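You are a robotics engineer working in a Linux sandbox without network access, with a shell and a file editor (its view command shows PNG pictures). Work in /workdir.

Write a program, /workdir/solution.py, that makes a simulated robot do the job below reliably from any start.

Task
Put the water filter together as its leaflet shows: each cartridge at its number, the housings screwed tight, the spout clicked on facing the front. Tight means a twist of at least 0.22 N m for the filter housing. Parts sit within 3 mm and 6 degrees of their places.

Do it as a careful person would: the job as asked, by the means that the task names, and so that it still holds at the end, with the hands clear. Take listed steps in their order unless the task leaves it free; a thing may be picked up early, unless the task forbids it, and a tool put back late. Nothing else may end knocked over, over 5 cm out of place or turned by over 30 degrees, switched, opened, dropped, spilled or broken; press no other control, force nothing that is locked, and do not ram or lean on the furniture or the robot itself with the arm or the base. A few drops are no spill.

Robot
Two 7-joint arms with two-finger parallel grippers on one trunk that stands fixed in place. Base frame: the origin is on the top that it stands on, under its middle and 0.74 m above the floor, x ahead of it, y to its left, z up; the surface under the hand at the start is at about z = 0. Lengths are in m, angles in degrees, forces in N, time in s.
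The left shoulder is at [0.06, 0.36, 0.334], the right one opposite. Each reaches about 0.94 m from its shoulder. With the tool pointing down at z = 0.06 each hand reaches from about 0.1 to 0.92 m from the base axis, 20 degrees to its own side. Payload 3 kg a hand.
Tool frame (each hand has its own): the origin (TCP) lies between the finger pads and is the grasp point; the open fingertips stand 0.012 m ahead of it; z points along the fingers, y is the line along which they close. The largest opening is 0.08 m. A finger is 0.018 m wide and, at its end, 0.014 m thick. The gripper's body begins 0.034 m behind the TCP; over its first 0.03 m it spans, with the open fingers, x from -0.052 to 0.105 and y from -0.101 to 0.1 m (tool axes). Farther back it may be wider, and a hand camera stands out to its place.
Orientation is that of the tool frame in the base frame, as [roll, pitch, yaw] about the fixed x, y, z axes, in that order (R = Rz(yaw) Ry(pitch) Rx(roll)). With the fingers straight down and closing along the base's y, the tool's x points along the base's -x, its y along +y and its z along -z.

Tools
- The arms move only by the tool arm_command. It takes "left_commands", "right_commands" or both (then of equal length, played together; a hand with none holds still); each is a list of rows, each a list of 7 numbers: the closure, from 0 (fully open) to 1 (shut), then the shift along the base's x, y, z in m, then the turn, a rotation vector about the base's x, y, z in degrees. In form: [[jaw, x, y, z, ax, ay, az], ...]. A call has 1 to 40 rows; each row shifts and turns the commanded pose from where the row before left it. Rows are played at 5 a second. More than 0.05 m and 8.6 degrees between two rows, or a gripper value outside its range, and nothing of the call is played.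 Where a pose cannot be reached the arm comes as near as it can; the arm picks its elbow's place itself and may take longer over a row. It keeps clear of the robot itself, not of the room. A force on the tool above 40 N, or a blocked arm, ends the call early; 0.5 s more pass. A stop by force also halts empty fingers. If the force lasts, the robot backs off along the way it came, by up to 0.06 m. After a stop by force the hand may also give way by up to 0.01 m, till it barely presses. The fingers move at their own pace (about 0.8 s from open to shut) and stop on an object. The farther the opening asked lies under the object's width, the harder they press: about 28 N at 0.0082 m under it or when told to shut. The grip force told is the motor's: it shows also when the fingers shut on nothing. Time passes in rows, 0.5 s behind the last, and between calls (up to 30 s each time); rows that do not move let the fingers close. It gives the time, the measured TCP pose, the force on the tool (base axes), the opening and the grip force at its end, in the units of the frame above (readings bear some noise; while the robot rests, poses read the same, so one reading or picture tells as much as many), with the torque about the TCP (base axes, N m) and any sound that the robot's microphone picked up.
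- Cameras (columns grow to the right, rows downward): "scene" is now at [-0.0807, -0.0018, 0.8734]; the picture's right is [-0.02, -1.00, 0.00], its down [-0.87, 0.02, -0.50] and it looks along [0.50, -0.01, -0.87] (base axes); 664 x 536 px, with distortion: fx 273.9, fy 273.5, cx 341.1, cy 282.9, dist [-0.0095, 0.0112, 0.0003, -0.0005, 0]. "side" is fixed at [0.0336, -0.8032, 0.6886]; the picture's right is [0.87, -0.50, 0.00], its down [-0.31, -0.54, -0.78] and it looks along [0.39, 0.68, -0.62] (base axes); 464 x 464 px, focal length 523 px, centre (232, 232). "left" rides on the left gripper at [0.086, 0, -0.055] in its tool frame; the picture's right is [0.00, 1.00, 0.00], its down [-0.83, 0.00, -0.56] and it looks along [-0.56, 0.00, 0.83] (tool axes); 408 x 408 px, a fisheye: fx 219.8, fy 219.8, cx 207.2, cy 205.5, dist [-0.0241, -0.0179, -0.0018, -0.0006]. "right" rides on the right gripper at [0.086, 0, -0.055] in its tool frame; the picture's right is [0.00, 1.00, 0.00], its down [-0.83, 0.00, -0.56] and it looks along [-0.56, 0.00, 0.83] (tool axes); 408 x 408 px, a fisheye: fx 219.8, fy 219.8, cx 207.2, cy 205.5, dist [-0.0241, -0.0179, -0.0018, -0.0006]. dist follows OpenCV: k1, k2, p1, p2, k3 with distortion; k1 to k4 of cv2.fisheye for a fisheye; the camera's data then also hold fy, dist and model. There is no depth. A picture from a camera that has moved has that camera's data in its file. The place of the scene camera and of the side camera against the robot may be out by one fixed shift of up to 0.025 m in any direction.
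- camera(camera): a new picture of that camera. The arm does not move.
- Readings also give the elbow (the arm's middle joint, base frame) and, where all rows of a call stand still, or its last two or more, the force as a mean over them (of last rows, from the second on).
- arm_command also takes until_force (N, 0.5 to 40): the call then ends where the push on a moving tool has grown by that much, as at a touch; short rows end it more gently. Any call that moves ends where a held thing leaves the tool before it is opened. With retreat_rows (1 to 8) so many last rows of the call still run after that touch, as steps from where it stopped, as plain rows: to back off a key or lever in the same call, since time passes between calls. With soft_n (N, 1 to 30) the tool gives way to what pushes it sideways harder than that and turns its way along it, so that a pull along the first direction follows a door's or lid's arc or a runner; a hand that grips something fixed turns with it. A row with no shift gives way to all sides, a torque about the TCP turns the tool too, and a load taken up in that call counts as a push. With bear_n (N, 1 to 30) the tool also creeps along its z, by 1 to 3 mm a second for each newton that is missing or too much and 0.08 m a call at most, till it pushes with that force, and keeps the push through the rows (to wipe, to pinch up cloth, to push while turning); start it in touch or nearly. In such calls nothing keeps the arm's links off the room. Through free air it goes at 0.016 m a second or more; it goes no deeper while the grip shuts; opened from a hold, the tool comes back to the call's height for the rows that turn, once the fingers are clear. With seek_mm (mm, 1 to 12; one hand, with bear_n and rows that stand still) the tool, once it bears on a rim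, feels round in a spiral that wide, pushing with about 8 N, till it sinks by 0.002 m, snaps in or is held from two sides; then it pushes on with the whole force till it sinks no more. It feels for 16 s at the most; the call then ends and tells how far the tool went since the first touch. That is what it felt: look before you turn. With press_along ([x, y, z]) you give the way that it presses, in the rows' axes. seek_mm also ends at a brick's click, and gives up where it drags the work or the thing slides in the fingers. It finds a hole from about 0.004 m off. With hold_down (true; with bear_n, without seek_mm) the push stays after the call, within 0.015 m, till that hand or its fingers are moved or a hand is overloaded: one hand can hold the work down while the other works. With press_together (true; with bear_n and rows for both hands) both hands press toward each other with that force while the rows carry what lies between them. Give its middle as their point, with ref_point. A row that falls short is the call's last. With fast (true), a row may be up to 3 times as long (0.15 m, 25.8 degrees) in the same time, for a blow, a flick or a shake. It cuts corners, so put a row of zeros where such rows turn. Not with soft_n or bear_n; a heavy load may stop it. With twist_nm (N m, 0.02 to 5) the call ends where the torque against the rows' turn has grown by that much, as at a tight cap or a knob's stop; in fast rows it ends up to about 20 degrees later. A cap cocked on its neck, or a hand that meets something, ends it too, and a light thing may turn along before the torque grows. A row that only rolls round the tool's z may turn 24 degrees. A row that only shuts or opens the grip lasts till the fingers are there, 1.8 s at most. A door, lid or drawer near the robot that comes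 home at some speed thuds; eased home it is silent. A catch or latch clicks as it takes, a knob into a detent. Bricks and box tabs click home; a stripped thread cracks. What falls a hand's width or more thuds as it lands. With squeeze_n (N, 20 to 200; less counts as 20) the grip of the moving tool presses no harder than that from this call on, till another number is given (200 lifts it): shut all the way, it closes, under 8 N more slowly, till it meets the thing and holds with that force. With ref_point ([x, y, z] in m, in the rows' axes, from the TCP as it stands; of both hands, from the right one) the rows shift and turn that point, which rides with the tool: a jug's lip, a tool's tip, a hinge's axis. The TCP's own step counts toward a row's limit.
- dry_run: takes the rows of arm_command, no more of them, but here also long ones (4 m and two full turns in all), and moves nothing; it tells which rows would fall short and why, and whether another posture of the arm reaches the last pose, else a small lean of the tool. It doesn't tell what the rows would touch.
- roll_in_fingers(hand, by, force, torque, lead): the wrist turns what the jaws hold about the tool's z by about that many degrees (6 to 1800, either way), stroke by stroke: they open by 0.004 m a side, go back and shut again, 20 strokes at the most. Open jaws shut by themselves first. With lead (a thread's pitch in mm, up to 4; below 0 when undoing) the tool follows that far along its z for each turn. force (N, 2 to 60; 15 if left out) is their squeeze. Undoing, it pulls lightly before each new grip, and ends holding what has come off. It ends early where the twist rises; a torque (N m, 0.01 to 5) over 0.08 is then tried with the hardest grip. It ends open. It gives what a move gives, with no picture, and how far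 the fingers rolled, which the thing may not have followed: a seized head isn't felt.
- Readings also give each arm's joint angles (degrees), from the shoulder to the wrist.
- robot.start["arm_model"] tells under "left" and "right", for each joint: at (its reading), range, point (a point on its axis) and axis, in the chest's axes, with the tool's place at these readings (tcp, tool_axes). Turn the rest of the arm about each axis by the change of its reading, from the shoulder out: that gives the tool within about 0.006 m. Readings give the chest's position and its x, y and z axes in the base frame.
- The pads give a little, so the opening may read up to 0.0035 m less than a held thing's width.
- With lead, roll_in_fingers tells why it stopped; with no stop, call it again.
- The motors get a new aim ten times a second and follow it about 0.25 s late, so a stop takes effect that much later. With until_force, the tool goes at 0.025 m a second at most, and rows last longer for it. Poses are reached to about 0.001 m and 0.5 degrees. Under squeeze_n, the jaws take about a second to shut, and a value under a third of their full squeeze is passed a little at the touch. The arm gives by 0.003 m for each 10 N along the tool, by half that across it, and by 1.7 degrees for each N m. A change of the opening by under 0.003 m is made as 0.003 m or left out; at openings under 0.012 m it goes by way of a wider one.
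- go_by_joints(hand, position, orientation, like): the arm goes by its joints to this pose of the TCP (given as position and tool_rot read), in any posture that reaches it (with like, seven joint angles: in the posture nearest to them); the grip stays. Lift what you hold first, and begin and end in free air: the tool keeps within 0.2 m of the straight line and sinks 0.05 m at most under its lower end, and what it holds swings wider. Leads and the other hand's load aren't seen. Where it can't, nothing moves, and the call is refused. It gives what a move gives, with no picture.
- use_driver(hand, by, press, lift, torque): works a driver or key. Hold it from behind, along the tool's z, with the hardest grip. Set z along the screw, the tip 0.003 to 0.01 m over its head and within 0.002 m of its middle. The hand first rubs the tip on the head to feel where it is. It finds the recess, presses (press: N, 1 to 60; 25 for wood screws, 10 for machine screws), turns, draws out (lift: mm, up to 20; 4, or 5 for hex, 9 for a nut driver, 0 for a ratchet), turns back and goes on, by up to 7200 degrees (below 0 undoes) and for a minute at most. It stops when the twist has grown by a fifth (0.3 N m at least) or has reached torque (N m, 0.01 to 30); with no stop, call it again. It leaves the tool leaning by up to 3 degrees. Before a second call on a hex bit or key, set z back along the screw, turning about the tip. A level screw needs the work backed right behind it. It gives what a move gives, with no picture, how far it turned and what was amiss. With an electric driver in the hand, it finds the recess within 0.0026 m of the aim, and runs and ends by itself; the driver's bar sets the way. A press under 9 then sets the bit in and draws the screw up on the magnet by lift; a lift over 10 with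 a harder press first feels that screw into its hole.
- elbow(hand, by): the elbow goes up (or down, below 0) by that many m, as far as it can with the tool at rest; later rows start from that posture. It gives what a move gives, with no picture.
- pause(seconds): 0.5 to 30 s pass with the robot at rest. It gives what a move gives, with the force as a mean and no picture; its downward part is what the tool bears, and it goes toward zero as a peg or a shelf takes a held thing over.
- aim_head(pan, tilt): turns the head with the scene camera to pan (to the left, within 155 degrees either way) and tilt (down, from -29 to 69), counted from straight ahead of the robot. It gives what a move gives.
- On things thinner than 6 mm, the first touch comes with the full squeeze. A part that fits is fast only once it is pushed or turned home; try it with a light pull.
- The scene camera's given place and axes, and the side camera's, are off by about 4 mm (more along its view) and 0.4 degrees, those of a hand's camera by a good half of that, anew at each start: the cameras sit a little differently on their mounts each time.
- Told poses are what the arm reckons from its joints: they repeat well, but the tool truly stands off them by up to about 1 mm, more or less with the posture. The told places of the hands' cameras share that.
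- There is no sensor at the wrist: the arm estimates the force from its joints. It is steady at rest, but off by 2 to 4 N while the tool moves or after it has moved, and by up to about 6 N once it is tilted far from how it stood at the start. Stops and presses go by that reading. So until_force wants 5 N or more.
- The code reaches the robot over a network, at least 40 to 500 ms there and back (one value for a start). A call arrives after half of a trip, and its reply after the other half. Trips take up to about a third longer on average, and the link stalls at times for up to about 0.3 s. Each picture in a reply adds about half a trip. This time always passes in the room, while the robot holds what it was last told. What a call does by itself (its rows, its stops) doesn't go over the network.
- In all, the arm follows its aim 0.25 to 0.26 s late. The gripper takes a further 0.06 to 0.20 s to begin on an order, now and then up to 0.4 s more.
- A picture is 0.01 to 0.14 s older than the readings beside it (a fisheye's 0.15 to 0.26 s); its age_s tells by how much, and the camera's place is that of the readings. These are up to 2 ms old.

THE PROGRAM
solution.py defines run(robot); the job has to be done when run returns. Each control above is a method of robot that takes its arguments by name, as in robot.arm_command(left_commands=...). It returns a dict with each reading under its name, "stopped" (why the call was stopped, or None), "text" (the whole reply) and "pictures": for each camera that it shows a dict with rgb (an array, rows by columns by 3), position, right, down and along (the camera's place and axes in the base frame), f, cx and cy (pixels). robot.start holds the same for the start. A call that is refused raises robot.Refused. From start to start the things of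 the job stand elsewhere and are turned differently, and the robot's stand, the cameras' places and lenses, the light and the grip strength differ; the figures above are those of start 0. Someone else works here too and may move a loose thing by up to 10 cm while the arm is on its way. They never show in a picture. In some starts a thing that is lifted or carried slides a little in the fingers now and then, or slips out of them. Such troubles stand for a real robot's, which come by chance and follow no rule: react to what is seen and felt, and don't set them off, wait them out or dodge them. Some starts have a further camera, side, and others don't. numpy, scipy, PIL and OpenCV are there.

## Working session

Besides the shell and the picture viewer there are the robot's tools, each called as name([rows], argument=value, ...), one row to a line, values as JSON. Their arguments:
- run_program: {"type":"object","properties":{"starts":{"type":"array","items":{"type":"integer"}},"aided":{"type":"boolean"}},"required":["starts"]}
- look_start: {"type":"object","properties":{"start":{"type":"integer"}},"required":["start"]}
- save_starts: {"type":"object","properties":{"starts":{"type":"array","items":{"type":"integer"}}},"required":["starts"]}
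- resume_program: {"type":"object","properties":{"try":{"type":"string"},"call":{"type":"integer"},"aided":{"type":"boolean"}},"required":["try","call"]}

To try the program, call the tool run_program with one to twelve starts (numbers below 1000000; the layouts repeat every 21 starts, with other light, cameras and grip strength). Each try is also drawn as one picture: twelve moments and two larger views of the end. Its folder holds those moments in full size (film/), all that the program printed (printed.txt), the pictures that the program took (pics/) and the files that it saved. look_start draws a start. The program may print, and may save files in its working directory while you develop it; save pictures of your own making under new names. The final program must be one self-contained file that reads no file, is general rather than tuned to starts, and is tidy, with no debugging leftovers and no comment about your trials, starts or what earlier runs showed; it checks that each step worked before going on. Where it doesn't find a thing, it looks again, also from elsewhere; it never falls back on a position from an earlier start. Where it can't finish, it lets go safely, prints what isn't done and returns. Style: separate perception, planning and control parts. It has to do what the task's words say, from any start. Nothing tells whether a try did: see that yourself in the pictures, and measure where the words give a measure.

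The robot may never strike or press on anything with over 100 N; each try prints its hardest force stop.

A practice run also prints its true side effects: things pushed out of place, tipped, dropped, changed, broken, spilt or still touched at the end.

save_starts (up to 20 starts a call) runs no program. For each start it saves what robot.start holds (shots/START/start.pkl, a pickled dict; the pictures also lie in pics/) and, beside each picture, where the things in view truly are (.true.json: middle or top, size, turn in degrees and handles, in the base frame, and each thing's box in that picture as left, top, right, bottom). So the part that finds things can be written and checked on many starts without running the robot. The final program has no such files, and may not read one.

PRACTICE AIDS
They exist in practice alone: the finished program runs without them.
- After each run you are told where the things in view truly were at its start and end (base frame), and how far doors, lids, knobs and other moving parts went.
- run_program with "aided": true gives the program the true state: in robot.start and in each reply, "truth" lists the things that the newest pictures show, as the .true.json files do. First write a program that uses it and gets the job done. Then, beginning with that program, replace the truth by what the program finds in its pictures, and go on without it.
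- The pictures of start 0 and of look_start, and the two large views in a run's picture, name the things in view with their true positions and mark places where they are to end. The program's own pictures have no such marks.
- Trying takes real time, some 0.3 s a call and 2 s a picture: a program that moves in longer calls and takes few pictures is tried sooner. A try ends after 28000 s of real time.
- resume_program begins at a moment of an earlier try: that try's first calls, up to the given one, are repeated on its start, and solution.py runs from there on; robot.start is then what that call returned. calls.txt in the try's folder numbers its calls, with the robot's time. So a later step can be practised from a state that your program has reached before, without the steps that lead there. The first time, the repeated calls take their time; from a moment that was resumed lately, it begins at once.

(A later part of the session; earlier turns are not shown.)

run_program(starts=[1,2,3,4,5,7,9,11,12,13,15], aided=true)

```text
start 1: the program ran to its end; ended at 49 s after 36 calls; force stops 0; side effects: none; picture: runs/022_start1/film.png
truly, at the start (base frame, m): sealing ring middle [0.305, 0.334, 0.021], turned -90.0 degrees; sediment cartridge middle [0.482, 0.476, 0.048], turned 4.0 degrees; end cap middle [0.392, -0.191, 0.007], turned -169.0 degrees; sealing ring middle [0.377, 0.334, 0.021], turned -90.0 degrees; carbon cartridge middle [0.221, 0.409, 0.048], turned -56.0 degrees; end cap middle [0.205, -0.322, 0.007], turned -39.0 degrees; sealing ring middle [0.449, 0.333, 0.021], turned -90.0 degrees; block cartridge middle [0.328, 0.419, 0.048], turned -41.0 degrees; end cap middle [0.532, -0.186, 0.007], turned 53.0 degrees;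 filter housing middle [0.191, -0.11, 0.026], turned -18.0 degrees; filter housing middle [0.315, -0.122, 0.052], turned -59.0 degrees; filter housing middle [0.562, -0.051, 0.052], turned -45.0 degrees; filter spout middle [0.452, 0.036, 0.01], turned -83.0 degrees; filter leaflet middle [0.638, 0.23, 0.133], turned -87.0 degrees; water filter base middle [0.32, 0.107, 0.03], turned -90.0 degrees; seal rest middle [0.377, 0.334, 0.009], turned -90.0 degrees
truly, at the end (base frame, m): sealing ring middle [0.305, 0.334, 0.021], turned -90.0 degrees; sediment cartridge middle [0.482, 0.476, 0.048], turned 4.0 degrees; end cap middle [0.392, -0.191, 0.007], turned -169.0 degrees; sealing ring middle [0.377, 0.334, 0.021], turned -90.0 degrees; carbon cartridge middle [0.221, 0.409, 0.048], turned -56.0 degrees; end cap middle [0.205, -0.322, 0.007], turned -39.0 degrees; sealing ring middle [0.449, 0.333, 0.021], turned -90.0 degrees; block cartridge middle [0.328, 0.419, 0.048], turned -41.0 degrees; end cap middle [0.532, -0.186, 0.007], turned 53.0 degrees; filter housing middle [0.191, -0.11, 0.026], turned -18.0 degrees; filter housing middle [0.315, -0.122, 0.052], turned -59.0 degrees; filter housing middle [0.562, -0.051, 0.052], turned -45.0 degrees; filter spout middle [0.452, 0.036, 0.01], turned -83.0 degrees; seal rest middle [0.377, 0.334, 0.009], turned -90.0 degrees; filter leaflet middle [0.638, 0.23, 0.133], turned -87.0 degrees

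start 2: the program ran to its end; ended at 48 s after 34 calls; force stops 0; side effects: none; picture: runs/022_start2/film.png
truly, at the start (base frame, m): sealing ring middle [0.186, 0.259, 0.021], turned -101.0 degrees; sediment cartridge middle [0.474, 0.326, 0.048], turned 49.0 degrees; end cap middle [0.154, -0.118, 0.007], turned 43.0 degrees; sealing ring middle [0.256, 0.245, 0.021], turned -101.0 degrees; carbon cartridge middle [0.253, 0.353, 0.048], turned 166.0 degrees; end cap middle [0.083, -0.119, 0.007], turned 63.0 degrees; sealing ring middle [0.327, 0.231, 0.021], turned -101.0 degrees; block cartridge middle [0.41, 0.416, 0.048], turned 170.0 degrees; end cap middle [0.263, -0.36, 0.007], turned 52.0 degrees; filter housing middle [0.241, -0.272, 0.052], turned -58.0 degrees; filter housing middle [0.341, -0.215, 0.026], turned 109.0 degrees; filter housing middle [0.439, -0.156, 0.052], turned -75.0 degrees; filter spout middle [0.409, -0.036, 0.01], turned 145.0 degrees; filter leaflet middle [0.6, 0.004, 0.133], turned -90.0 degrees; seal rest middle [0.256, 0.245, 0.009], turned -101.0 degrees
truly, at the end (base frame, m): sealing ring middle [0.186, 0.259, 0.021], turned -101.0 degrees; sediment cartridge middle [0.474, 0.326, 0.048], turned 49.0 degrees; end cap middle [0.154, -0.118, 0.007], turned 43.0 degrees; sealing ring middle [0.256, 0.245, 0.021], turned -101.0 degrees; carbon cartridge middle [0.253, 0.353, 0.048], turned 166.0 degrees; end cap middle [0.083, -0.119, 0.007], turned 63.0 degrees; sealing ring middle [0.327, 0.231, 0.021], turned -101.0 degrees; block cartridge middle [0.41, 0.416, 0.048], turned 170.0 degrees; end cap middle [0.263, -0.36, 0.007], turned 52.0 degrees; filter housing middle [0.241, -0.272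, 0.052], turned -58.0 degrees; filter housing middle [0.341, -0.215, 0.026], turned 109.0 degrees; filter housing middle [0.439, -0.156, 0.052], turned -75.0 degrees; filter spout middle [0.409, -0.036, 0.01], turned 145.0 degrees; seal rest middle [0.256, 0.245, 0.009], turned -101.0 degrees

start 3: the program ran to its end; ended at 51 s after 34 calls; force stops 0; side effects: none; picture: runs/022_start3/film.png
truly, at the start (base frame, m): sealing ring middle [0.269, 0.235, 0.021], turned -93.0 degrees; sediment cartridge middle [0.413, 0.331, 0.048], turned 11.0 degrees; end cap middle [0.044, -0.223, 0.007], turned 152.0 degrees; sealing ring middle [0.341, 0.231, 0.021], turned -93.0 degrees; carbon cartridge middle [0.302, 0.325, 0.048], turned -59.0 degrees; end cap middle [0.123, -0.11, 0.007], turned -20.0 degrees; sealing ring middle [0.413, 0.227, 0.021], turned -93.0 degrees; block cartridge middle [0.288, 0.446, 0.048], turned -33.0 degrees; end cap middle [0.4, -0.336, 0.007], turned -166.0 degrees; filter housing middle [0.227, -0.272, 0.026], turned 55.0 degrees; filter housing middle [0.346, -0.267, 0.052], turned -94.0 degrees; filter housing middle [0.448, -0.231, 0.026], turned -147.0 degrees; filter spout middle [0.403, -0.076, 0.031], turned 172.0 degrees; filter leaflet middle [0.578, 0.09, 0.133], turned -86.0 degrees; seal rest middle [0.341, 0.231, 0.009], turned -93.0 degrees
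truly, at the end (base frame, m): sealing ring middle [0.269, 0.235, 0.021], turned -93.0 degrees; sediment cartridge middle [0.413, 0.331, 0.048], turned 11.0 degrees; end cap middle [0.044, -0.223, 0.007], turned 152.0 degrees; sealing ring middle [0.341, 0.231, 0.021], turned -93.0 degrees; carbon cartridge middle [0.302, 0.325, 0.048], turned -59.0 degrees; end cap middle [0.123, -0.11, 0.007], turned -20.0 degrees; sealing ring middle [0.413, 0.227, 0.021], turned -93.0 degrees; block cartridge middle [0.288, 0.446, 0.048], turned -33.0 degrees; end cap middle [0.4, -0.336, 0.007], turned -166.0 degrees; filter housing middle [0.227, -0.272, 0.026], turned 55.0 degrees; filter housing middle [0.346, -0.267, 0.052], turned -94.0 degrees; filter housing middle [0.448, -0.231, 0.026], turned -147.0 degrees; filter spout middle [0.403, -0.076, 0.031], turned 172.0 degrees; seal rest middle [0.341, 0.231, 0.009], turned -93.0 degrees; filter leaflet middle [0.578, 0.09, 0.133], turned -86.0 degrees

start 4: the program ran to its end; ended at 43 s after 34 calls; force stops 0; side effects: none; picture: runs/022_start4/film.png
truly, at the start (base frame, m): sealing ring middle [0.306, 0.205, 0.021], turned -98.0 degrees; sediment cartridge middle [0.327, 0.286, 0.048], turned -117.0 degrees; end cap middle [0.228, -0.319, 0.007], turned 23.0 degrees; sealing ring middle [0.377, 0.195, 0.021], turned -98.0 degrees; carbon cartridge middle [0.181, 0.282, 0.048], turned -48.0 degrees; end cap middle [0.539, -0.387, 0.007], turned -62.0 degrees; sealing ring middle [0.449, 0.185, 0.021], turned -98.0 degrees; block cartridge middle [0.365, 0.357, 0.048], turned -131.0 degrees; end cap middle [0.446, -0.358, 0.007], turned 153.0 degrees; filter housing middle [0.201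, -0.185, 0.052], turned -113.0 degrees; filter housing middle [0.308, -0.313, 0.052], turned -47.0 degrees; filter housing middle [0.439, -0.209, 0.026], turned 94.0 degrees; filter spout middle [0.462, -0.002, 0.031], turned -172.0 degrees; filter leaflet middle [0.618, 0.085, 0.133], turned -90.0 degrees; seal rest middle [0.377, 0.195, 0.009], turned -98.0 degrees; water filter base middle [0.32, -0.043, 0.03], turned -90.0 degrees
truly, at the end (base frame, m): sealing ring middle [0.306, 0.205, 0.021], turned -98.0 degrees; sediment cartridge middle [0.327, 0.286, 0.048], turned -117.0 degrees; end cap middle [0.228, -0.319, 0.007], turned 23.0 degrees; sealing ring middle [0.377, 0.195, 0.021], turned -98.0 degrees; carbon cartridge middle [0.181, 0.282, 0.048], turned -48.0 degrees; end cap middle [0.539, -0.387, 0.007], turned -62.0 degrees; sealing ring middle [0.449, 0.185, 0.021], turned -98.0 degrees; block cartridge middle [0.365, 0.357, 0.048], turned -131.0 degrees; end cap middle [0.446, -0.358, 0.007], turned 153.0 degrees; filter housing middle [0.201, -0.185, 0.052], turned -113.0 degrees; filter housing middle [0.308, -0.313, 0.052], turned -47.0 degrees; filter housing middle [0.439, -0.209, 0.026], turned 94.0 degrees; filter spout middle [0.462, -0.002, 0.031], turned -172.0 degrees; seal rest middle [0.377, 0.195, 0.009], turned -98.0 degrees

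start 5: the program ran to its end; ended at 47 s after 34 calls; force stops 0; side effects: none; picture: runs/022_start5/film.png
truly, at the start (base frame, m): sealing ring middle [0.327, 0.199, 0.021], turned -91.0 degrees; sediment cartridge middle [0.413, 0.285, 0.048], turned -106.0 degrees; end cap middle [0.241, -0.348, 0.007], turned 11.0 degrees; sealing ring middle [0.399, 0.198, 0.021], turned -91.0 degrees; carbon cartridge middle [0.236, 0.307, 0.048], turned 165.0 degrees; end cap middle [0.187, -0.227, 0.007], turned 93.0 degrees; sealing ring middle [0.471, 0.197, 0.021], turned -91.0 degrees; block cartridge middle [0.332, 0.479, 0.048], turned 36.0 degrees; end cap middle [0.218, -0.506, 0.007], turned 27.0 degrees; filter housing middle [0.299, -0.277, 0.052], turned -105.0 degrees; filter housing middle [0.387, -0.263, 0.052], turned -87.0 degrees; filter housing middle [0.518, -0.205, 0.026], turned 15.0 degrees; filter spout middle [0.485, -0.11, 0.031], turned -143.0 degrees; filter leaflet middle [0.641, 0.067, 0.133], turned -91.0 degrees; seal rest middle [0.399, 0.198, 0.009], turned -91.0 degrees
truly, at the end (base frame, m): sealing ring middle [0.327, 0.199, 0.021], turned -91.0 degrees; sediment cartridge middle [0.413, 0.285, 0.048], turned -106.0 degrees; end cap middle [0.241, -0.348, 0.007], turned 11.0 degrees; sealing ring middle [0.399, 0.198, 0.021], turned -91.0 degrees; carbon cartridge middle [0.236, 0.307, 0.048], turned 165.0 degrees; end cap middle [0.187, -0.227, 0.007], turned 93.0 degrees; sealing ring middle [0.471, 0.197, 0.021], turned -91.0 degrees; block cartridge middle [0.332, 0.479, 0.048], turned 36.0 degrees; end cap middle [0.218, -0.506, 0.007], turned 27.0 degrees; filter housing middle [0.299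, -0.277, 0.052], turned -105.0 degrees; filter housing middle [0.387, -0.263, 0.052], turned -87.0 degrees; filter housing middle [0.518, -0.205, 0.026], turned 15.0 degrees; filter spout middle [0.485, -0.11, 0.031], turned -143.0 degrees; seal rest middle [0.399, 0.198, 0.009], turned -91.0 degrees

start 7: the program ran to its end; ended at 43 s after 32 calls; force stops 0; side effects: none; picture: runs/022_start7/film.png
truly, at the start (base frame, m): sealing ring middle [0.275, 0.283, 0.021], turned -82.0 degrees; sediment cartridge middle [0.395, 0.422, 0.048], turned -88.0 degrees; end cap middle [0.107, -0.231, 0.007], turned -65.0 degrees; sealing ring middle [0.346, 0.293, 0.021], turned -82.0 degrees; carbon cartridge middle [0.185, 0.289, 0.048], turned -98.0 degrees; end cap middle [0.541, -0.142, 0.007], turned -134.0 degrees; sealing ring middle [0.417, 0.303, 0.021], turned -82.0 degrees; block cartridge middle [0.214, 0.582, 0.048], turned -137.0 degrees; end cap middle [0.193, -0.401, 0.007], turned 121.0 degrees; filter housing middle [0.218, -0.206, 0.026], turned 134.0 degrees; filter housing middle [0.345, -0.167, 0.052], turned -84.0 degrees; filter housing middle [0.459, -0.16, 0.052], turned -94.0 degrees; filter spout middle [0.427, 0.091, 0.031], turned -167.0 degrees; filter leaflet middle [0.592, 0.185, 0.133], turned -91.0 degrees; water filter base middle [0.27, 0.057, 0.03], turned -90.0 degrees; seal rest middle [0.346, 0.293, 0.009], turned -82.0 degrees
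truly, at the end (base frame, m): sealing ring middle [0.275, 0.283, 0.021], turned -82.0 degrees; sediment cartridge middle [0.395, 0.422, 0.048], turned -88.0 degrees; end cap middle [0.107, -0.231, 0.007], turned -65.0 degrees; sealing ring middle [0.346, 0.293, 0.021], turned -82.0 degrees; carbon cartridge middle [0.185, 0.289, 0.048], turned -98.0 degrees; end cap middle [0.541, -0.142, 0.007], turned -134.0 degrees; sealing ring middle [0.417, 0.303, 0.021], turned -82.0 degrees; block cartridge middle [0.214, 0.582, 0.048], turned -137.0 degrees; end cap middle [0.193, -0.401, 0.007], turned 121.0 degrees; filter housing middle [0.218, -0.206, 0.026], turned 134.0 degrees; filter housing middle [0.345, -0.167, 0.052], turned -84.0 degrees; filter housing middle [0.459, -0.16, 0.052], turned -94.0 degrees; filter spout middle [0.427, 0.091, 0.031], turned -167.0 degrees; filter leaflet middle [0.592, 0.185, 0.133], turned -91.0 degrees; seal rest middle [0.346, 0.293, 0.009], turned -82.0 degrees

start 9: the program ran to its end; ended at 47 s after 34 calls; force stops 0; side effects: none; picture: runs/022_start9/film.png
truly, at the start (base frame, m): sealing ring middle [0.368, 0.232, 0.021], turned -89.0 degrees; sediment cartridge middle [0.471, 0.339, 0.048], turned -115.0 degrees; end cap middle [0.285, -0.307, 0.007], turned -174.0 degrees; sealing ring middle [0.44, 0.234, 0.021], turned -89.0 degrees; carbon cartridge middle [0.299, 0.299, 0.048], turned -84.0 degrees; end cap middle [0.175, -0.29, 0.007], turned 140.0 degrees; sealing ring middle [0.512, 0.236, 0.021], turned -89.0 degrees; block cartridge middle [0.307, 0.396, 0.048], turned 128.0 degrees; end cap middle [0.448, -0.44, 0.007], turned -54.0 degrees; filter housing middle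 [0.226, -0.214, 0.052], turned -98.0 degrees; filter housing middle [0.438, -0.265, 0.052], turned -99.0 degrees; filter housing middle [0.557, -0.246, 0.026], turned 124.0 degrees; filter spout middle [0.518, 0.024, 0.031], turned -170.0 degrees; water filter base middle [0.37, 0.007, 0.03], turned -90.0 degrees; filter leaflet middle [0.69, 0.113, 0.133], turned -89.0 degrees; seal rest middle [0.44, 0.234, 0.009], turned -89.0 degrees
truly, at the end (base frame, m): sealing ring middle [0.368, 0.232, 0.021], turned -89.0 degrees; sediment cartridge middle [0.471, 0.339, 0.048], turned -115.0 degrees; end cap middle [0.285, -0.307, 0.007], turned -174.0 degrees; sealing ring middle [0.44, 0.234, 0.021], turned -89.0 degrees; carbon cartridge middle [0.299, 0.299, 0.048], turned -84.0 degrees; end cap middle [0.175, -0.29, 0.007], turned 140.0 degrees; sealing ring middle [0.512, 0.236, 0.021], turned -89.0 degrees; block cartridge middle [0.307, 0.396, 0.048], turned 128.0 degrees; end cap middle [0.448, -0.44, 0.007], turned -54.0 degrees; filter housing middle [0.226, -0.214, 0.052], turned -98.0 degrees; filter housing middle [0.438, -0.265, 0.052], turned -99.0 degrees; filter housing middle [0.557, -0.246, 0.026], turned 124.0 degrees; filter spout middle [0.518, 0.024, 0.031], turned -170.0 degrees; seal rest middle [0.44, 0.234, 0.009], turned -89.0 degrees

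start 11: the program ran to its end; ended at 46 s after 34 calls; force stops 0; side effects: none; picture: runs/022_start11/film.png
truly, at the start (base frame, m): sealing ring middle [0.35, 0.232, 0.021], turned -82.0 degrees; sediment cartridge middle [0.465, 0.364, 0.048], turned -96.0 degrees; end cap middle [0.35, -0.35, 0.007], turned -36.0 degrees; sealing ring middle [0.422, 0.242, 0.021], turned -82.0 degrees; carbon cartridge middle [0.35, 0.391, 0.048], turned 123.0 degrees; end cap middle [0.259, -0.07, 0.007], turned 150.0 degrees; sealing ring middle [0.493, 0.252, 0.021], turned -82.0 degrees; block cartridge middle [0.384, 0.492, 0.048], turned 58.0 degrees; end cap middle [0.115, -0.242, 0.007], turned -143.0 degrees; filter housing middle [0.354, -0.225, 0.052], turned -120.0 degrees; filter housing middle [0.492, -0.257, 0.052], turned -72.0 degrees; filter housing middle [0.562, -0.164, 0.026], turned -177.0 degrees; filter spout middle [0.479, -0.016, 0.031], turned -158.0 degrees; seal rest middle [0.422, 0.242, 0.009], turned -82.0 degrees; water filter base middle [0.37, 0.007, 0.03], turned -90.0 degrees; filter leaflet middle [0.687, 0.154, 0.133], turned -90.0 degrees
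truly, at the end (base frame, m): sealing ring middle [0.35, 0.232, 0.021], turned -82.0 degrees; sediment cartridge middle [0.465, 0.364, 0.048], turned -96.0 degrees; end cap middle [0.35, -0.35, 0.007], turned -36.0 degrees; sealing ring middle [0.422, 0.242, 0.021], turned -82.0 degrees; carbon cartridge middle [0.35, 0.391, 0.048], turned 123.0 degrees; end cap middle [0.259, -0.07, 0.007], turned 150.0 degrees; sealing ring middle [0.493, 0.252, 0.021], turned -82.0 degrees; block cartridge middle [0.384, 0.492, 0.048], turned 58.0 degrees; end cap middle [0.115, -0.242, 0.007], turned -143.0 degrees; filter housing middle [0.354, -0.225, 0.052], turned -120.0 degrees; filter housing middle [0.492, -0.257, 0.052], turned -72.0 degrees; filter housing middle [0.562, -0.164, 0.026], turned -177.0 degrees; filter spout middle [0.479, -0.016, 0.031], turned -158.0 degrees; seal rest middle [0.422, 0.242, 0.009], turned -82.0 degrees; filter leaflet middle [0.687, 0.154, 0.133], turned -90.0 degrees

start 12: the program ran to its end; ended at 46 s after 34 calls; force stops 0; side effects: none; picture: runs/022_start12/film.png
truly, at the start (base frame, m): sealing ring middle [0.324, 0.239, 0.021], turned -90.0 degrees; sediment cartridge middle [0.343, 0.408, 0.048], turned -102.0 degrees; end cap middle [0.266, -0.332, 0.007], turned 17.0 degrees; sealing ring middle [0.396, 0.239, 0.021], turned -90.0 degrees; carbon cartridge middle [0.244, 0.23, 0.048], turned -136.0 degrees; end cap middle [0.17, -0.169, 0.007], turned -57.0 degrees; sealing ring middle [0.468, 0.239, 0.021], turned -90.0 degrees; block cartridge middle [0.27, 0.33, 0.048], turned -101.0 degrees; end cap middle [0.434, -0.373, 0.007], turned 133.0 degrees; filter housing middle [0.303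, -0.214, 0.026], turned -20.0 degrees; filter housing middle [0.405, -0.241, 0.052], turned -89.0 degrees; filter housing middle [0.524, -0.211, 0.052], turned -74.0 degrees; filter spout middle [0.445, -0.072, 0.01], turned 1.0 degrees; seal rest middle [0.396, 0.239, 0.009], turned -90.0 degrees; filter leaflet middle [0.617, 0.098, 0.133], turned -90.0 degrees; water filter base middle [0.32, 0.007, 0.03], turned -90.0 degrees
truly, at the end (base frame, m): sealing ring middle [0.324, 0.239, 0.021], turned -90.0 degrees; sediment cartridge middle [0.343, 0.408, 0.048], turned -102.0 degrees; end cap middle [0.266, -0.332, 0.007], turned 17.0 degrees; sealing ring middle [0.396, 0.239, 0.021], turned -90.0 degrees; carbon cartridge middle [0.244, 0.23, 0.048], turned -136.0 degrees; end cap middle [0.17, -0.169, 0.007], turned -57.0 degrees; sealing ring middle [0.468, 0.239, 0.021], turned -90.0 degrees; block cartridge middle [0.27, 0.33, 0.048], turned -101.0 degrees; end cap middle [0.434, -0.373, 0.007], turned 133.0 degrees; filter housing middle [0.303, -0.214, 0.026], turned -20.0 degrees; filter housing middle [0.405, -0.241, 0.052], turned -89.0 degrees; filter housing middle [0.524, -0.211, 0.052], turned -74.0 degrees; filter spout middle [0.445, -0.072, 0.01], turned 1.0 degrees; seal rest middle [0.396, 0.239, 0.009], turned -90.0 degrees

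start 13: the program ran to its end; ended at 48 s after 34 calls; force stops 0; side effects: none; picture: runs/022_start13/film.png
truly, at the start (base frame, m): sealing ring middle [0.28, 0.252, 0.021], turned -91.0 degrees; sediment cartridge middle [0.285, 0.328, 0.048], turned -110.0 degrees; end cap middle [0.152, -0.161, 0.007], turned -179.0 degrees; sealing ring middle [0.352, 0.252, 0.021], turned -91.0 degrees; carbon cartridge middle [0.195, 0.262, 0.048], turned -82.0 degrees; end cap middle [0.164, -0.258, 0.007], turned 172.0 degrees; sealing ring middle [0.424, 0.251, 0.021], turned -91.0 degrees; block cartridge middle [0.227, 0.494, 0.048], turned -57.0 degrees; end cap middle [0.317, -0.374, 0.007], turned 176.0 degrees; filter housing middle [0.244, -0.233, 0.052], turned -74.0 degrees; filter housing middle [0.33, -0.24, 0.052], turned -84.0 degrees; filter housing middle [0.478, -0.17, 0.052], turned -38.0 degrees; filter spout middle [0.394, -0.061, 0.031], turned -155.0 degrees; filter leaflet middle [0.596, 0.13, 0.133], turned -86.0 degrees; seal rest middle [0.352, 0.252, 0.009], turned -91.0 degrees; water filter base middle [0.27, 0.007, 0.03], turned -90.0 degrees
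truly, at the end (base frame, m): sealing ring middle [0.28, 0.252, 0.021], turned -91.0 degrees; sediment cartridge middle [0.285, 0.328, 0.048], turned -110.0 degrees; end cap middle [0.152, -0.161, 0.007], turned -179.0 degrees; sealing ring middle [0.352, 0.252, 0.021], turned -91.0 degrees; carbon cartridge middle [0.195, 0.262, 0.048], turned -82.0 degrees; end cap middle [0.164, -0.258, 0.007], turned 172.0 degrees; sealing ring middle [0.424, 0.251, 0.021], turned -91.0 degrees; block cartridge middle [0.227, 0.494, 0.048], turned -57.0 degrees; end cap middle [0.317, -0.374, 0.007], turned 176.0 degrees; filter housing middle [0.244, -0.233, 0.052], turned -74.0 degrees; filter housing middle [0.33, -0.24, 0.052], turned -84.0 degrees; filter housing middle [0.478, -0.17, 0.052], turned -38.0 degrees; filter spout middle [0.394, -0.061, 0.031], turned -155.0 degrees; seal rest middle [0.352, 0.252, 0.009], turned -91.0 degrees; filter leaflet middle [0.596, 0.13, 0.133], turned -86.0 degrees

start 15: the program ran to its end; ended at 46 s after 34 calls; force stops 0; side effects: none; picture: runs/022_start15/film.png
truly, at the start (base frame, m): sealing ring middle [0.224, 0.24, 0.021], turned -95.0 degrees; sediment cartridge middle [0.377, 0.311, 0.048], turned -87.0 degrees; end cap middle [0.161, -0.266, 0.007], turned -66.0 degrees; sealing ring middle [0.295, 0.234, 0.021], turned -95.0 degrees; carbon cartridge middle [0.286, 0.328, 0.048], turned -31.0 degrees; end cap middle [0.428, -0.343, 0.007], turned 153.0 degrees; sealing ring middle [0.367, 0.229, 0.021], turned -95.0 degrees; block cartridge middle [0.186, 0.475, 0.048], turned 84.0 degrees; end cap middle [0.314, -0.4, 0.007], turned -112.0 degrees; filter housing middle [0.235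, -0.254, 0.052], turned -93.0 degrees; filter housing middle [0.327, -0.25, 0.026], turned -147.0 degrees; filter housing middle [0.397, -0.106, 0.026], turned 72.0 degrees; filter spout middle [0.385, 0.034, 0.031], turned 174.0 degrees; filter leaflet middle [0.571, 0.165, 0.133], turned -93.0 degrees; water filter base middle [0.27, 0.007, 0.03], turned -90.0 degrees
truly, at the end (base frame, m): sealing ring middle [0.224, 0.24, 0.021], turned -95.0 degrees; sediment cartridge middle [0.377, 0.311, 0.048], turned -87.0 degrees; end cap middle [0.161, -0.266, 0.007], turned -66.0 degrees; sealing ring middle [0.295, 0.234, 0.021], turned -95.0 degrees; carbon cartridge middle [0.286, 0.328, 0.048], turned -31.0 degrees; end cap middle [0.428, -0.343, 0.007], turned 153.0 degrees; sealing ring middle [0.367, 0.229, 0.021], turned -95.0 degrees; block cartridge middle [0.186, 0.475, 0.048], turned 84.0 degrees; end cap middle [0.314, -0.4, 0.007], turned -112.0 degrees; filter housing middle [0.235, -0.254, 0.052], turned -93.0 degrees; filter housing middle [0.327, -0.25, 0.026], turned -147.0 degrees; filter housing middle [0.397, -0.106, 0.026], turned 72.0 degrees; filter spout middle [0.385, 0.034, 0.031], turned 174.0 degrees; filter leaflet middle [0.571, 0.165, 0.133], turned -93.0 degrees; seal rest middle [0.295, 0.234, 0.009], turned -95.0 degrees
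```

```bash
cd /workdir && wc -l src/* dev/* && cat src/a_geometry.py src/b_things.py
```

```text
   158 src/a_geometry.py
   210 src/b_things.py
   124 src/c_robot.py
   427 src/d_perception.py
   439 src/e_planning.py
   308 src/f_control.py
   216 src/g_job.py
    34 dev/an10.py
    37 dev/an10b.py
     3 dev/brief.sh
    24 dev/e1.py
    38 dev/e10.py
    46 dev/e11.py
    20 dev/e12.py
    30 dev/e13.py
    37 dev/e14.py
    63 dev/e15.py
    18 dev/e2.py
    16 dev/e3.py
    26 dev/e4.py
    26 dev/e5.py
    11 dev/e6.py
    29 dev/e7.py
    32 dev/e8.py
    50 dev/e9.py
    41 dev/kin.py
    70 dev/lib0.py
    45 dev/offline.py
     5 dev/only_survey.py
    18 dev/p1.py
    25 dev/p2.py
    29 dev/plan_test.py
    33 dev/rec.py
    13 dev/replay.py
    10 dev/sub.py
    16 dev/truthlib.py
    76 dev/vis.py
    84 dev/wrap.py
  2887 total
"""Assembles the water filter: rings, cartridges, caps, housings, spout.

The file has five parts: geometry, the models of things and robot, perception, planning and control,
followed by the job itself. Lengths are in metres, angles in degrees, poses are 4 x 4 matrices.
"""
import contextlib
import copy
import functools
import itertools

import cv2
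import numpy as np
from scipy.spatial import ConvexHull
from scipy.spatial.transform import Rotation

HANDS = ("left", "right")
X, Y, Z = np.eye(3)


class Setback(Exception):
    """A step did not work out; it may be tried again."""


# ======================================================================================
# Geometry
# ======================================================================================

def shift(*offset):
    pose = np.eye(4)
    pose[:3, 3] = np.ravel(offset)
    return pose


def turn(axis, degrees=1.0):
    pose = np.eye(4)
    pose[:3, :3] = Rotation.from_rotvec(np.multiply(axis, degrees), degrees=True).as_matrix()
    return pose


def frame(position, axes):
    pose = shift(position)
    pose[:3, :3] = axes
    return pose


def inverse(pose):
    return frame(-pose[:3, 3] @ pose[:3, :3], pose[:3, :3].T)


def carry(pose, points):
    """Points moved by one pose, or by each of a stack of poses."""
    offset = pose[:3, 3] if pose.ndim == 2 else pose[:, None, :3, 3]
    return points @ np.swapaxes(pose[..., :3, :3], -1, -2) + offset


def length(vectors):
    return np.sqrt(np.einsum("...i,...i", vectors, vectors))


def unit(vectors):
    return vectors / (length(vectors)[..., None] + 1e-12)


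def angle_between(a, b):
    return np.degrees(np.arccos(np.clip(unit(a) @ unit(b), -1, 1)))


def heading(vector):
    return np.degrees(np.arctan2(vector[1], vector[0]))


def rotation_vectors(rotations):
    """Axis times angle, in radians, for a stack of rotation matrices."""
    sines = (rotations[:, (2, 0, 1), (1, 2, 0)] - rotations[:, (1, 2, 0), (2, 0, 1)]) / 2
    return unit(sines) * np.arctan2(length(sines), (np.trace(rotations, axis1=1, axis2=2) - 1) / 2)[:, None]


def step_between(start, goal):
    """Shift and rotation vector, in the base's axes, that lead from one pose to another."""
    rotation = Rotation.from_matrix(goal[:3, :3] @ start[:3, :3].T)
    return np.r_[goal[:3, 3] - start[:3, 3], rotation.as_rotvec(degrees=True)]


def stepped(pose, step):
    return frame(pose[:3, 3] + step[:3], turn(step[3:])[:3, :3] @ pose[:3, :3])


def pointing_down(yaw, tilt=0.0):
    """Tool orientation: fingers down, then tilted about their closing line, then turned about z."""
    return turn(Z, yaw) @ turn(Y, 180 + tilt)


def ramp(values, start, end):
    """0 at start, 1 at end, level beyond."""
    return np.clip((values - start) / (end - start), 0, 1)


def ring_of(count):
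    angles = np.arange(count) * 2 * np.pi / count
    return np.c_[np.cos(angles), np.sin(angles), np.zeros(count)]


class Block:
    def __init__(self, low, high, axes=np.eye(3)):
        self.middle, self.half, self.axes = np.add(low, high) / 2, np.abs(np.subtract(high, low)) / 2, axes

    def distance(self, points):
        excess = np.abs(points @ self.axes - self.middle) - self.half
        deepest = np.maximum(np.maximum(excess[..., 0], excess[..., 1]), excess[..., 2])
        return length(np.maximum(excess, 0)) + np.minimum(deepest, 0)

    def skin(self):
        lattice = np.array(list(itertools.product(np.linspace(-1, 1, 9), repeat=3)))
        return (self.middle + self.half * lattice[(np.abs(lattice) == 1).sum(1) >= 2]) @ self.axes.T


class Drum:
    """An upright cylinder, or a tube where a bore is given."""

    def __init__(self, radius, bottom, top, at=(0.0, 0.0), bore=None):
        self.radius, self.bottom, self.top, self.at, self.bore = radius, bottom, top, at, bore

    def distance(self, points):
        reach = np.hypot(points[..., 0] - self.at[0], points[..., 1] - self.at[1])
        side = reach - self.radius if self.bore is None else np.maximum(reach - self.radius, self.bore - reach)
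        end = np.maximum(self.bottom - points[..., 2], points[..., 2] - self.top)
        return np.hypot(np.maximum(side, 0), np.maximum(end, 0)) + np.minimum(np.maximum(side, end), 0)

    def skin(self):
        return np.vstack([ring_of(16) * self.radius + (*self.at, z) for z in (self.bottom, self.top)])


class Rod:
    def __init__(self, start, end, radius):
        self.start, self.span, self.radius = np.array(start), np.subtract(end, start), radius

    def distance(self, points):
        offset = points - self.start
        share = np.clip(offset @ self.span / (self.span @ self.span), 0, 1)
        return length(offset - share[..., None] * self.span) - self.radius

    def skin(self):
        star = np.vstack([np.eye(3), -np.eye(3)]) * self.radius
        return np.vstack([self.start + star, self.start + self.span + star])


class Hull:
    def __init__(self, corners):
        self.planes = np.unique(ConvexHull(corners).equations.round(6), axis=0)

    def distance(self, points):
        return (points @ self.planes[:, :3].T + self.planes[:, 3]).max(-1)


def nearest_surface(solids, points):
    return np.min([solid.distance(points) for solid in solids], axis=0)


# ======================================================================================
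# Models of the things
# ======================================================================================

# Weights of red, green and blue under which a surface is brighter than what lies around it.
TONES = {"red": (1, -1, 0), "orange": (1, 0, -1), "wood": (1, 0, -1), "green": (-0.5, 1, -0.5), "blue": (-1, 0, 1),
         "white": (0.33, 0.33, 0.33), "black": (-0.33, -0.33, -0.33), "steel": (0, 0, 0)}
OUTLINE = np.dtype([("point", float, 3), ("tangent", float, 3), ("radius", float), ("side", float),
                    ("tone", float, 3), ("silhouette", bool)])


def outline(points, tangents, colour, radius=0.0, sides=(1, -1), silhouette=True):
    """Samples of a curve, thickened by a radius, whose borders show as edges in a picture."""
    samples = np.zeros((len(sides), len(points)), OUTLINE)
    samples["point"], samples["tangent"], samples["radius"] = points, unit(np.asarray(tangents, float)), radius
    samples["side"], samples["tone"], samples["silhouette"] = np.array(sides)[:, None], TONES[colour], silhouette
    return samples.ravel()


def rim(radius, z, colour, rounding=0.0, at=(0.0, 0.0), count=32, **options):
    spokes = ring_of(count)
    return outline(spokes * (radius - rounding) + (*at, z), np.cross(Z, spokes), colour, rounding, **options)


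def flanks(radius, bottom, top, colour, at=(0.0, 0.0)):
    count = max(2, round((top - bottom) / 0.005))
    return outline(np.linspace((*at, bottom), (*at, top), count), Z, colour, radius)


def border(corners, colour, spacing=0.005, closed=True, inset=0.003):
    """The straight edges of a flat patch whose corners run anticlockwise as seen by the camera."""
    corners, edges = np.array(corners, float), []
    for start, end in zip(corners, np.roll(corners, -1, 0) if closed else corners[1:]):
        along, count = unit(end - start), max(2, round(np.linalg.norm(end - start) / spacing))
        points = np.linspace(start + inset * along, end - inset * along, count)
        edges.append(outline(points, along, colour, sides=(1,), silhouette=False))
    return np.concatenate(edges)


def rectangle(x, y, z, depth, width):
    return [(x + a * depth / 2, y + b * width / 2, z) for a, b in ((-1, -1), (1, -1), (1, 1), (-1, 1))]


def filling(radius, bottom, top, levels, at=(0.0, 0.0)):
    """Points inside an upright cylinder."""
    spokes = np.vstack([ring_of(6), np.zeros(3)]) * radius
    return np.vstack([spokes + (*at, z) for z in np.linspace(bottom, top, levels)])


def grid(xs, ys, z):
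    return np.array([(x, y, z) for x in xs for y in ys])


class Kind:
    """What things of one sort have in common. The frame's origin is the middle of the foot, z points up."""

    def __init__(self, name, radius, height, solids, edges, colours, bounds=None, symmetric=True):
        self.name, self.radius, self.height, self.symmetric = name, radius, height, symmetric
        self.solids, self.edges, self.colours = solids, np.concatenate(edges), colours
        self.bounds = Block(*(bounds or ((-radius, -radius, 0), (radius, radius, height))))
        self.middle = np.array([0, 0, height / 2])
        self.weight = sum(max(weight, 0) for _, _, weight in colours)
        self.skin = np.vstack([solid.skin() for solid in solids])


class Thing:
    def __init__(self, kind, pose):
        self.kind, self.pose = kind, pose

    @property
    def middle(self):
        return carry(self.pose, self.kind.middle)

    @property
    def lean(self):
        return angle_between(self.pose[:3, 2], Z)

    def distance(self, points):
        local = carry(inverse(self.pose), points)
        distance = self.kind.bounds.distance(local)
        near = distance < 0.06
        if near.any():
            distance[near] = nearest_surface(self.kind.solids, local[near])
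        return distance


DECK = 0.038
NECK_RADIUS, NECK_TOP, PEG_TOP = 0.0203, 0.054, 0.060
NECKS = [(0.0, 0.09), (0.0, 0.0), (0.0, -0.09)]
NIPPLE, NIPPLE_TOP = (0.0, -0.155), 0.052
BODY_MIDDLE = -0.022
LABEL_X = -0.0408
RING_RADIUS, RING_WALL = 0.0235, 0.0025
REST_TOP = 0.018
LEAFLET_AXES = turn(Y, 27)[:3, :3]
SPOUT_TUBE = np.array([(-0.011, 0, 0.051), (-0.03, 0, 0.055), (-0.043, 0, 0.058), (-0.054, 0, 0.055),
                       (-0.058, 0, 0.049), (-0.06, 0, 0.04)])


def base_kind():
    """Its origin lies under the middle neck; the labels face -x."""
    raised = [Drum(NECK_RADIUS, DECK, NECK_TOP, at, bore=0.0175) for at in NECKS]
    raised += [Drum(0.005, DECK, PEG_TOP, at) for at in NECKS] + [Drum(0.005, DECK, NIPPLE_TOP, NIPPLE)]
    low, high = (-0.055, BODY_MIDDLE - 0.16, 0), (0.055, BODY_MIDDLE + 0.16, DECK)
    inlet = Block((-0.008, high[1], 0.01), (0.008, high[1] + 0.014, 0.028))
    edges = [border(rectangle(0, BODY_MIDDLE, DECK - 0.003, 0.1096, 0.3196), "white", 0.012, inset=0.01),
             border(rectangle(LABEL_X, NECKS[1][1], DECK, 0.0162, 0.0366), "green", 0.003),
             border(rectangle(LABEL_X, NECKS[2][1], DECK, 0.0162, 0.0366), "black", 0.003)]
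    edges += [rim(0.0175, NECK_TOP, "black", at=at, sides=(1,), silhouette=False) for at in NECKS]
    colours = [("white", grid((0.045,), np.linspace(-0.17, 0.13, 11), DECK), 1),
               ("white", grid((-0.04, 0), (-0.172, -0.13, -0.045, 0.045, 0.128), DECK), 1),
               ("green", grid((LABEL_X,), NECKS[1][1] + np.array([-0.012, 0.012]), DECK), 0.5),
               ("white", grid((LABEL_X,), NECKS[2][1] + np.array([-0.013, 0.013]), DECK), -0.5),
               ("white", grid((-0.085, 0.085), np.linspace(-0.17, 0.13, 7), 0.02), -0.5)]
    return Kind("base", 0.19, PEG_TOP, [Block(low, high), inlet] + raised, edges, colours,
                bounds=(low, (0.055, high[1] + 0.014, PEG_TOP)), symmetric=False)


def leaflet_kind():
    """Its origin is the middle of its lower edge; the printed face looks along -x."""
    def on_face(across, up):
        return grid((0,), across, 0) + up * LEAFLET_AXES[:, 2]

    solids = [Block((0, -0.21, 0), (0.012, 0.21, 0.297), LEAFLET_AXES), Block((0.12, -0.21, 0), (0.195, 0.21, 0.25))]
    corners = np.vstack([on_face((0.21,), 0.12), on_face((0.21, -0.21), 0), on_face((-0.21,), 0.12)])
    across = np.linspace(-0.195, 0.195, 9)
    colours = [("white", np.vstack([on_face(across, up) for up in (0.01, 0.04, 0.08)]), 1),
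               ("white", grid((-0.02,), across, 0), -0.6), ("white", grid((0.0, 0.02), (-0.235, 0.235), 0), -0.4)]
    return Kind("leaflet", 0.22, 0.265, solids, [border(corners, "white", 0.015, closed=False, inset=0.01)], colours,
                bounds=((0, -0.21, 0), (0.195, 0.21, 0.265)), symmetric=False)


def rest_kind():
    solids = [Block((-0.105, -0.011, 0), (0.105, 0.011, REST_TOP))]
    solids += [Block((x - 0.008, -0.035, 0), (x + 0.008, 0.035, 0.008)) for x in (-0.095, 0.095)]
    colours = [("wood", grid(np.linspace(-0.1, 0.1, 17), (-0.005, 0.005), REST_TOP), 1),
               ("wood", grid((-0.095, 0.095), (-0.028, 0.028), 0.006), 0.3)]
    return Kind("rest", 0.11, REST_TOP, solids, [border(rectangle(0, 0, REST_TOP, 0.21, 0.022), "wood", 0.01)], colours,
                bounds=((-0.105, -0.035, 0), (0.105, 0.035, REST_TOP)), symmetric=False)


def ring_kind():
    outer = RING_RADIUS + RING_WALL
    return Kind("ring", outer, 2 * RING_WALL, [Drum(outer, 0, 2 * RING_WALL, bore=RING_RADIUS - RING_WALL)],
                [rim(outer, RING_WALL, "red", RING_WALL, silhouette=False)],
                [("red", ring_of(24) * RING_RADIUS + RING_WALL * Z, 1)])


def cartridge_kind(number, colour):
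    radius, height = 0.0168, 0.095
    side = "steel" if colour == "white" else colour
    edges = [flanks(radius, 0.004, height - 0.004, side), rim(radius, 0, side), rim(radius, height, colour),
             rim(0.0065, height, "black", count=14, sides=(1,), silhouette=False)]
    around = np.vstack([ring_of(8) * 0.036 + z * Z for z in (0.01, height - 0.01)])
    colours = [(colour, filling(0.012, 0.006, height - 0.006, 6), 1), (colour, around, -0.8)]
    if colour == "white":
        colours.append((colour, ring_of(8) * 0.012 + height * Z, 1))
    return Kind(f"cartridge {number}", radius, height, [Drum(radius, 0, height)], edges, colours)


def cap_kind():
    radius, height = 0.0197, 0.014
    edges = [flanks(radius, 0.003, height - 0.003, "orange"), rim(radius, 0, "orange"), rim(radius, height, "orange")]
    return Kind("cap", radius, height, [Drum(radius, 0, height)], edges, [("orange", filling(0.016, 0.003, 0.011, 2), 1)])


def housing_kind():
    radius, height = 0.026, 0.104
    solids = [Drum(radius, 0, 0.012), Drum(0.0235, 0, height), Drum(radius, 0.074, 0.1)]
    edges = [rim(radius, 0, "blue"), flanks(radius, 0.002, 0.01, "blue"), flanks(radius, 0.077, 0.097, "blue"),
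             rim(radius, 0.1, "blue"), rim(0.022, height, "blue")]
    colours = [("blue", filling(0.02, 0.08, 0.098, 3), 1), ("blue", ring_of(10) * 0.0235 + 0.006 * Z, 0.5),
               ("glass", filling(0.016, 0.025, 0.06, 3), 0.5)]
    return Kind("housing", radius, height, solids, edges, colours)


def spout_kind():
    """Its tube points along -x."""
    solids = [Drum(0.015, 0, 0.017), Drum(0.011, 0, 0.063)]
    solids += [Rod(start, end, 0.00375) for start, end in zip(SPOUT_TUBE, SPOUT_TUBE[1:])]
    tube = np.vstack([np.linspace(start, end, 3, endpoint=False) for start, end in zip(SPOUT_TUBE, SPOUT_TUBE[1:])])
    edges = [rim(0.015, 0, "steel", count=20), flanks(0.015, 0.002, 0.014, "steel"), flanks(0.011, 0.023, 0.058, "steel"),
             rim(0.011, 0.06, "steel", 0.003, count=20), outline(tube, np.gradient(tube, axis=0), "steel", 0.00375)]
    colours = [("steel", np.vstack([filling(0.011, 0.004, 0.012, 2), filling(0.007, 0.025, 0.058, 3)]), 1),
               ("steel", tube[2:], 1), ("steel", grid((0.035, -0.085), (-0.02, 0.02), 0.01), -0.5)]
    return Kind("spout", 0.015, 0.063, solids, edges, colours,
                bounds=((-0.064, -0.015, 0), (0.015, 0.015, 0.063)), symmetric=False)


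BASE, LEAFLET, REST, RING, CAP, HOUSING, SPOUT = (
    base_kind(), leaflet_kind(), rest_kind(), ring_kind(), cap_kind(), housing_kind(), spout_kind())
LYING_SPOUTS = [shift(0, 0, 0.0128) @ turn(X, side * 94) @ shift(-SPOUT.middle) for side in (1, -1)]
CARTRIDGES = [cartridge_kind(number + 1, colour) for number, colour in enumerate(("white", "green", "black"))]


class Seat:
    """Where a part belongs, in the base's frame, and from how far above it the part begins to engage."""

    def __init__(self, name, kind, at, floor, entry):
        self.name, self.kind, self.pose, self.entry = name, kind, shift(*at, floor), entry - floor


CARTRIDGE_TOP, CAP_TOP, THREAD_LENGTH, THREAD_PITCH = 0.133, 0.139, 0.009, 0.003
SEATS = ([Seat(f"ring {n}", RING, at, DECK, PEG_TOP) for n, at in enumerate(NECKS, 1)]
         + [Seat(kind.name, kind, at, DECK, PEG_TOP) for kind, at in zip(CARTRIDGES, NECKS)]
         + [Seat(f"cap {n}", CAP, at, CAP_TOP - CAP.height, CARTRIDGE_TOP) for n, at in enumerate(NECKS, 1)]
         + [Seat(f"housing {n}", HOUSING, at, DECK + RING.height, CAP_TOP) for n, at in enumerate(NECKS, 1)]
         + [Seat("spout", SPOUT, NIPPLE, DECK, NIPPLE_TOP)])
```

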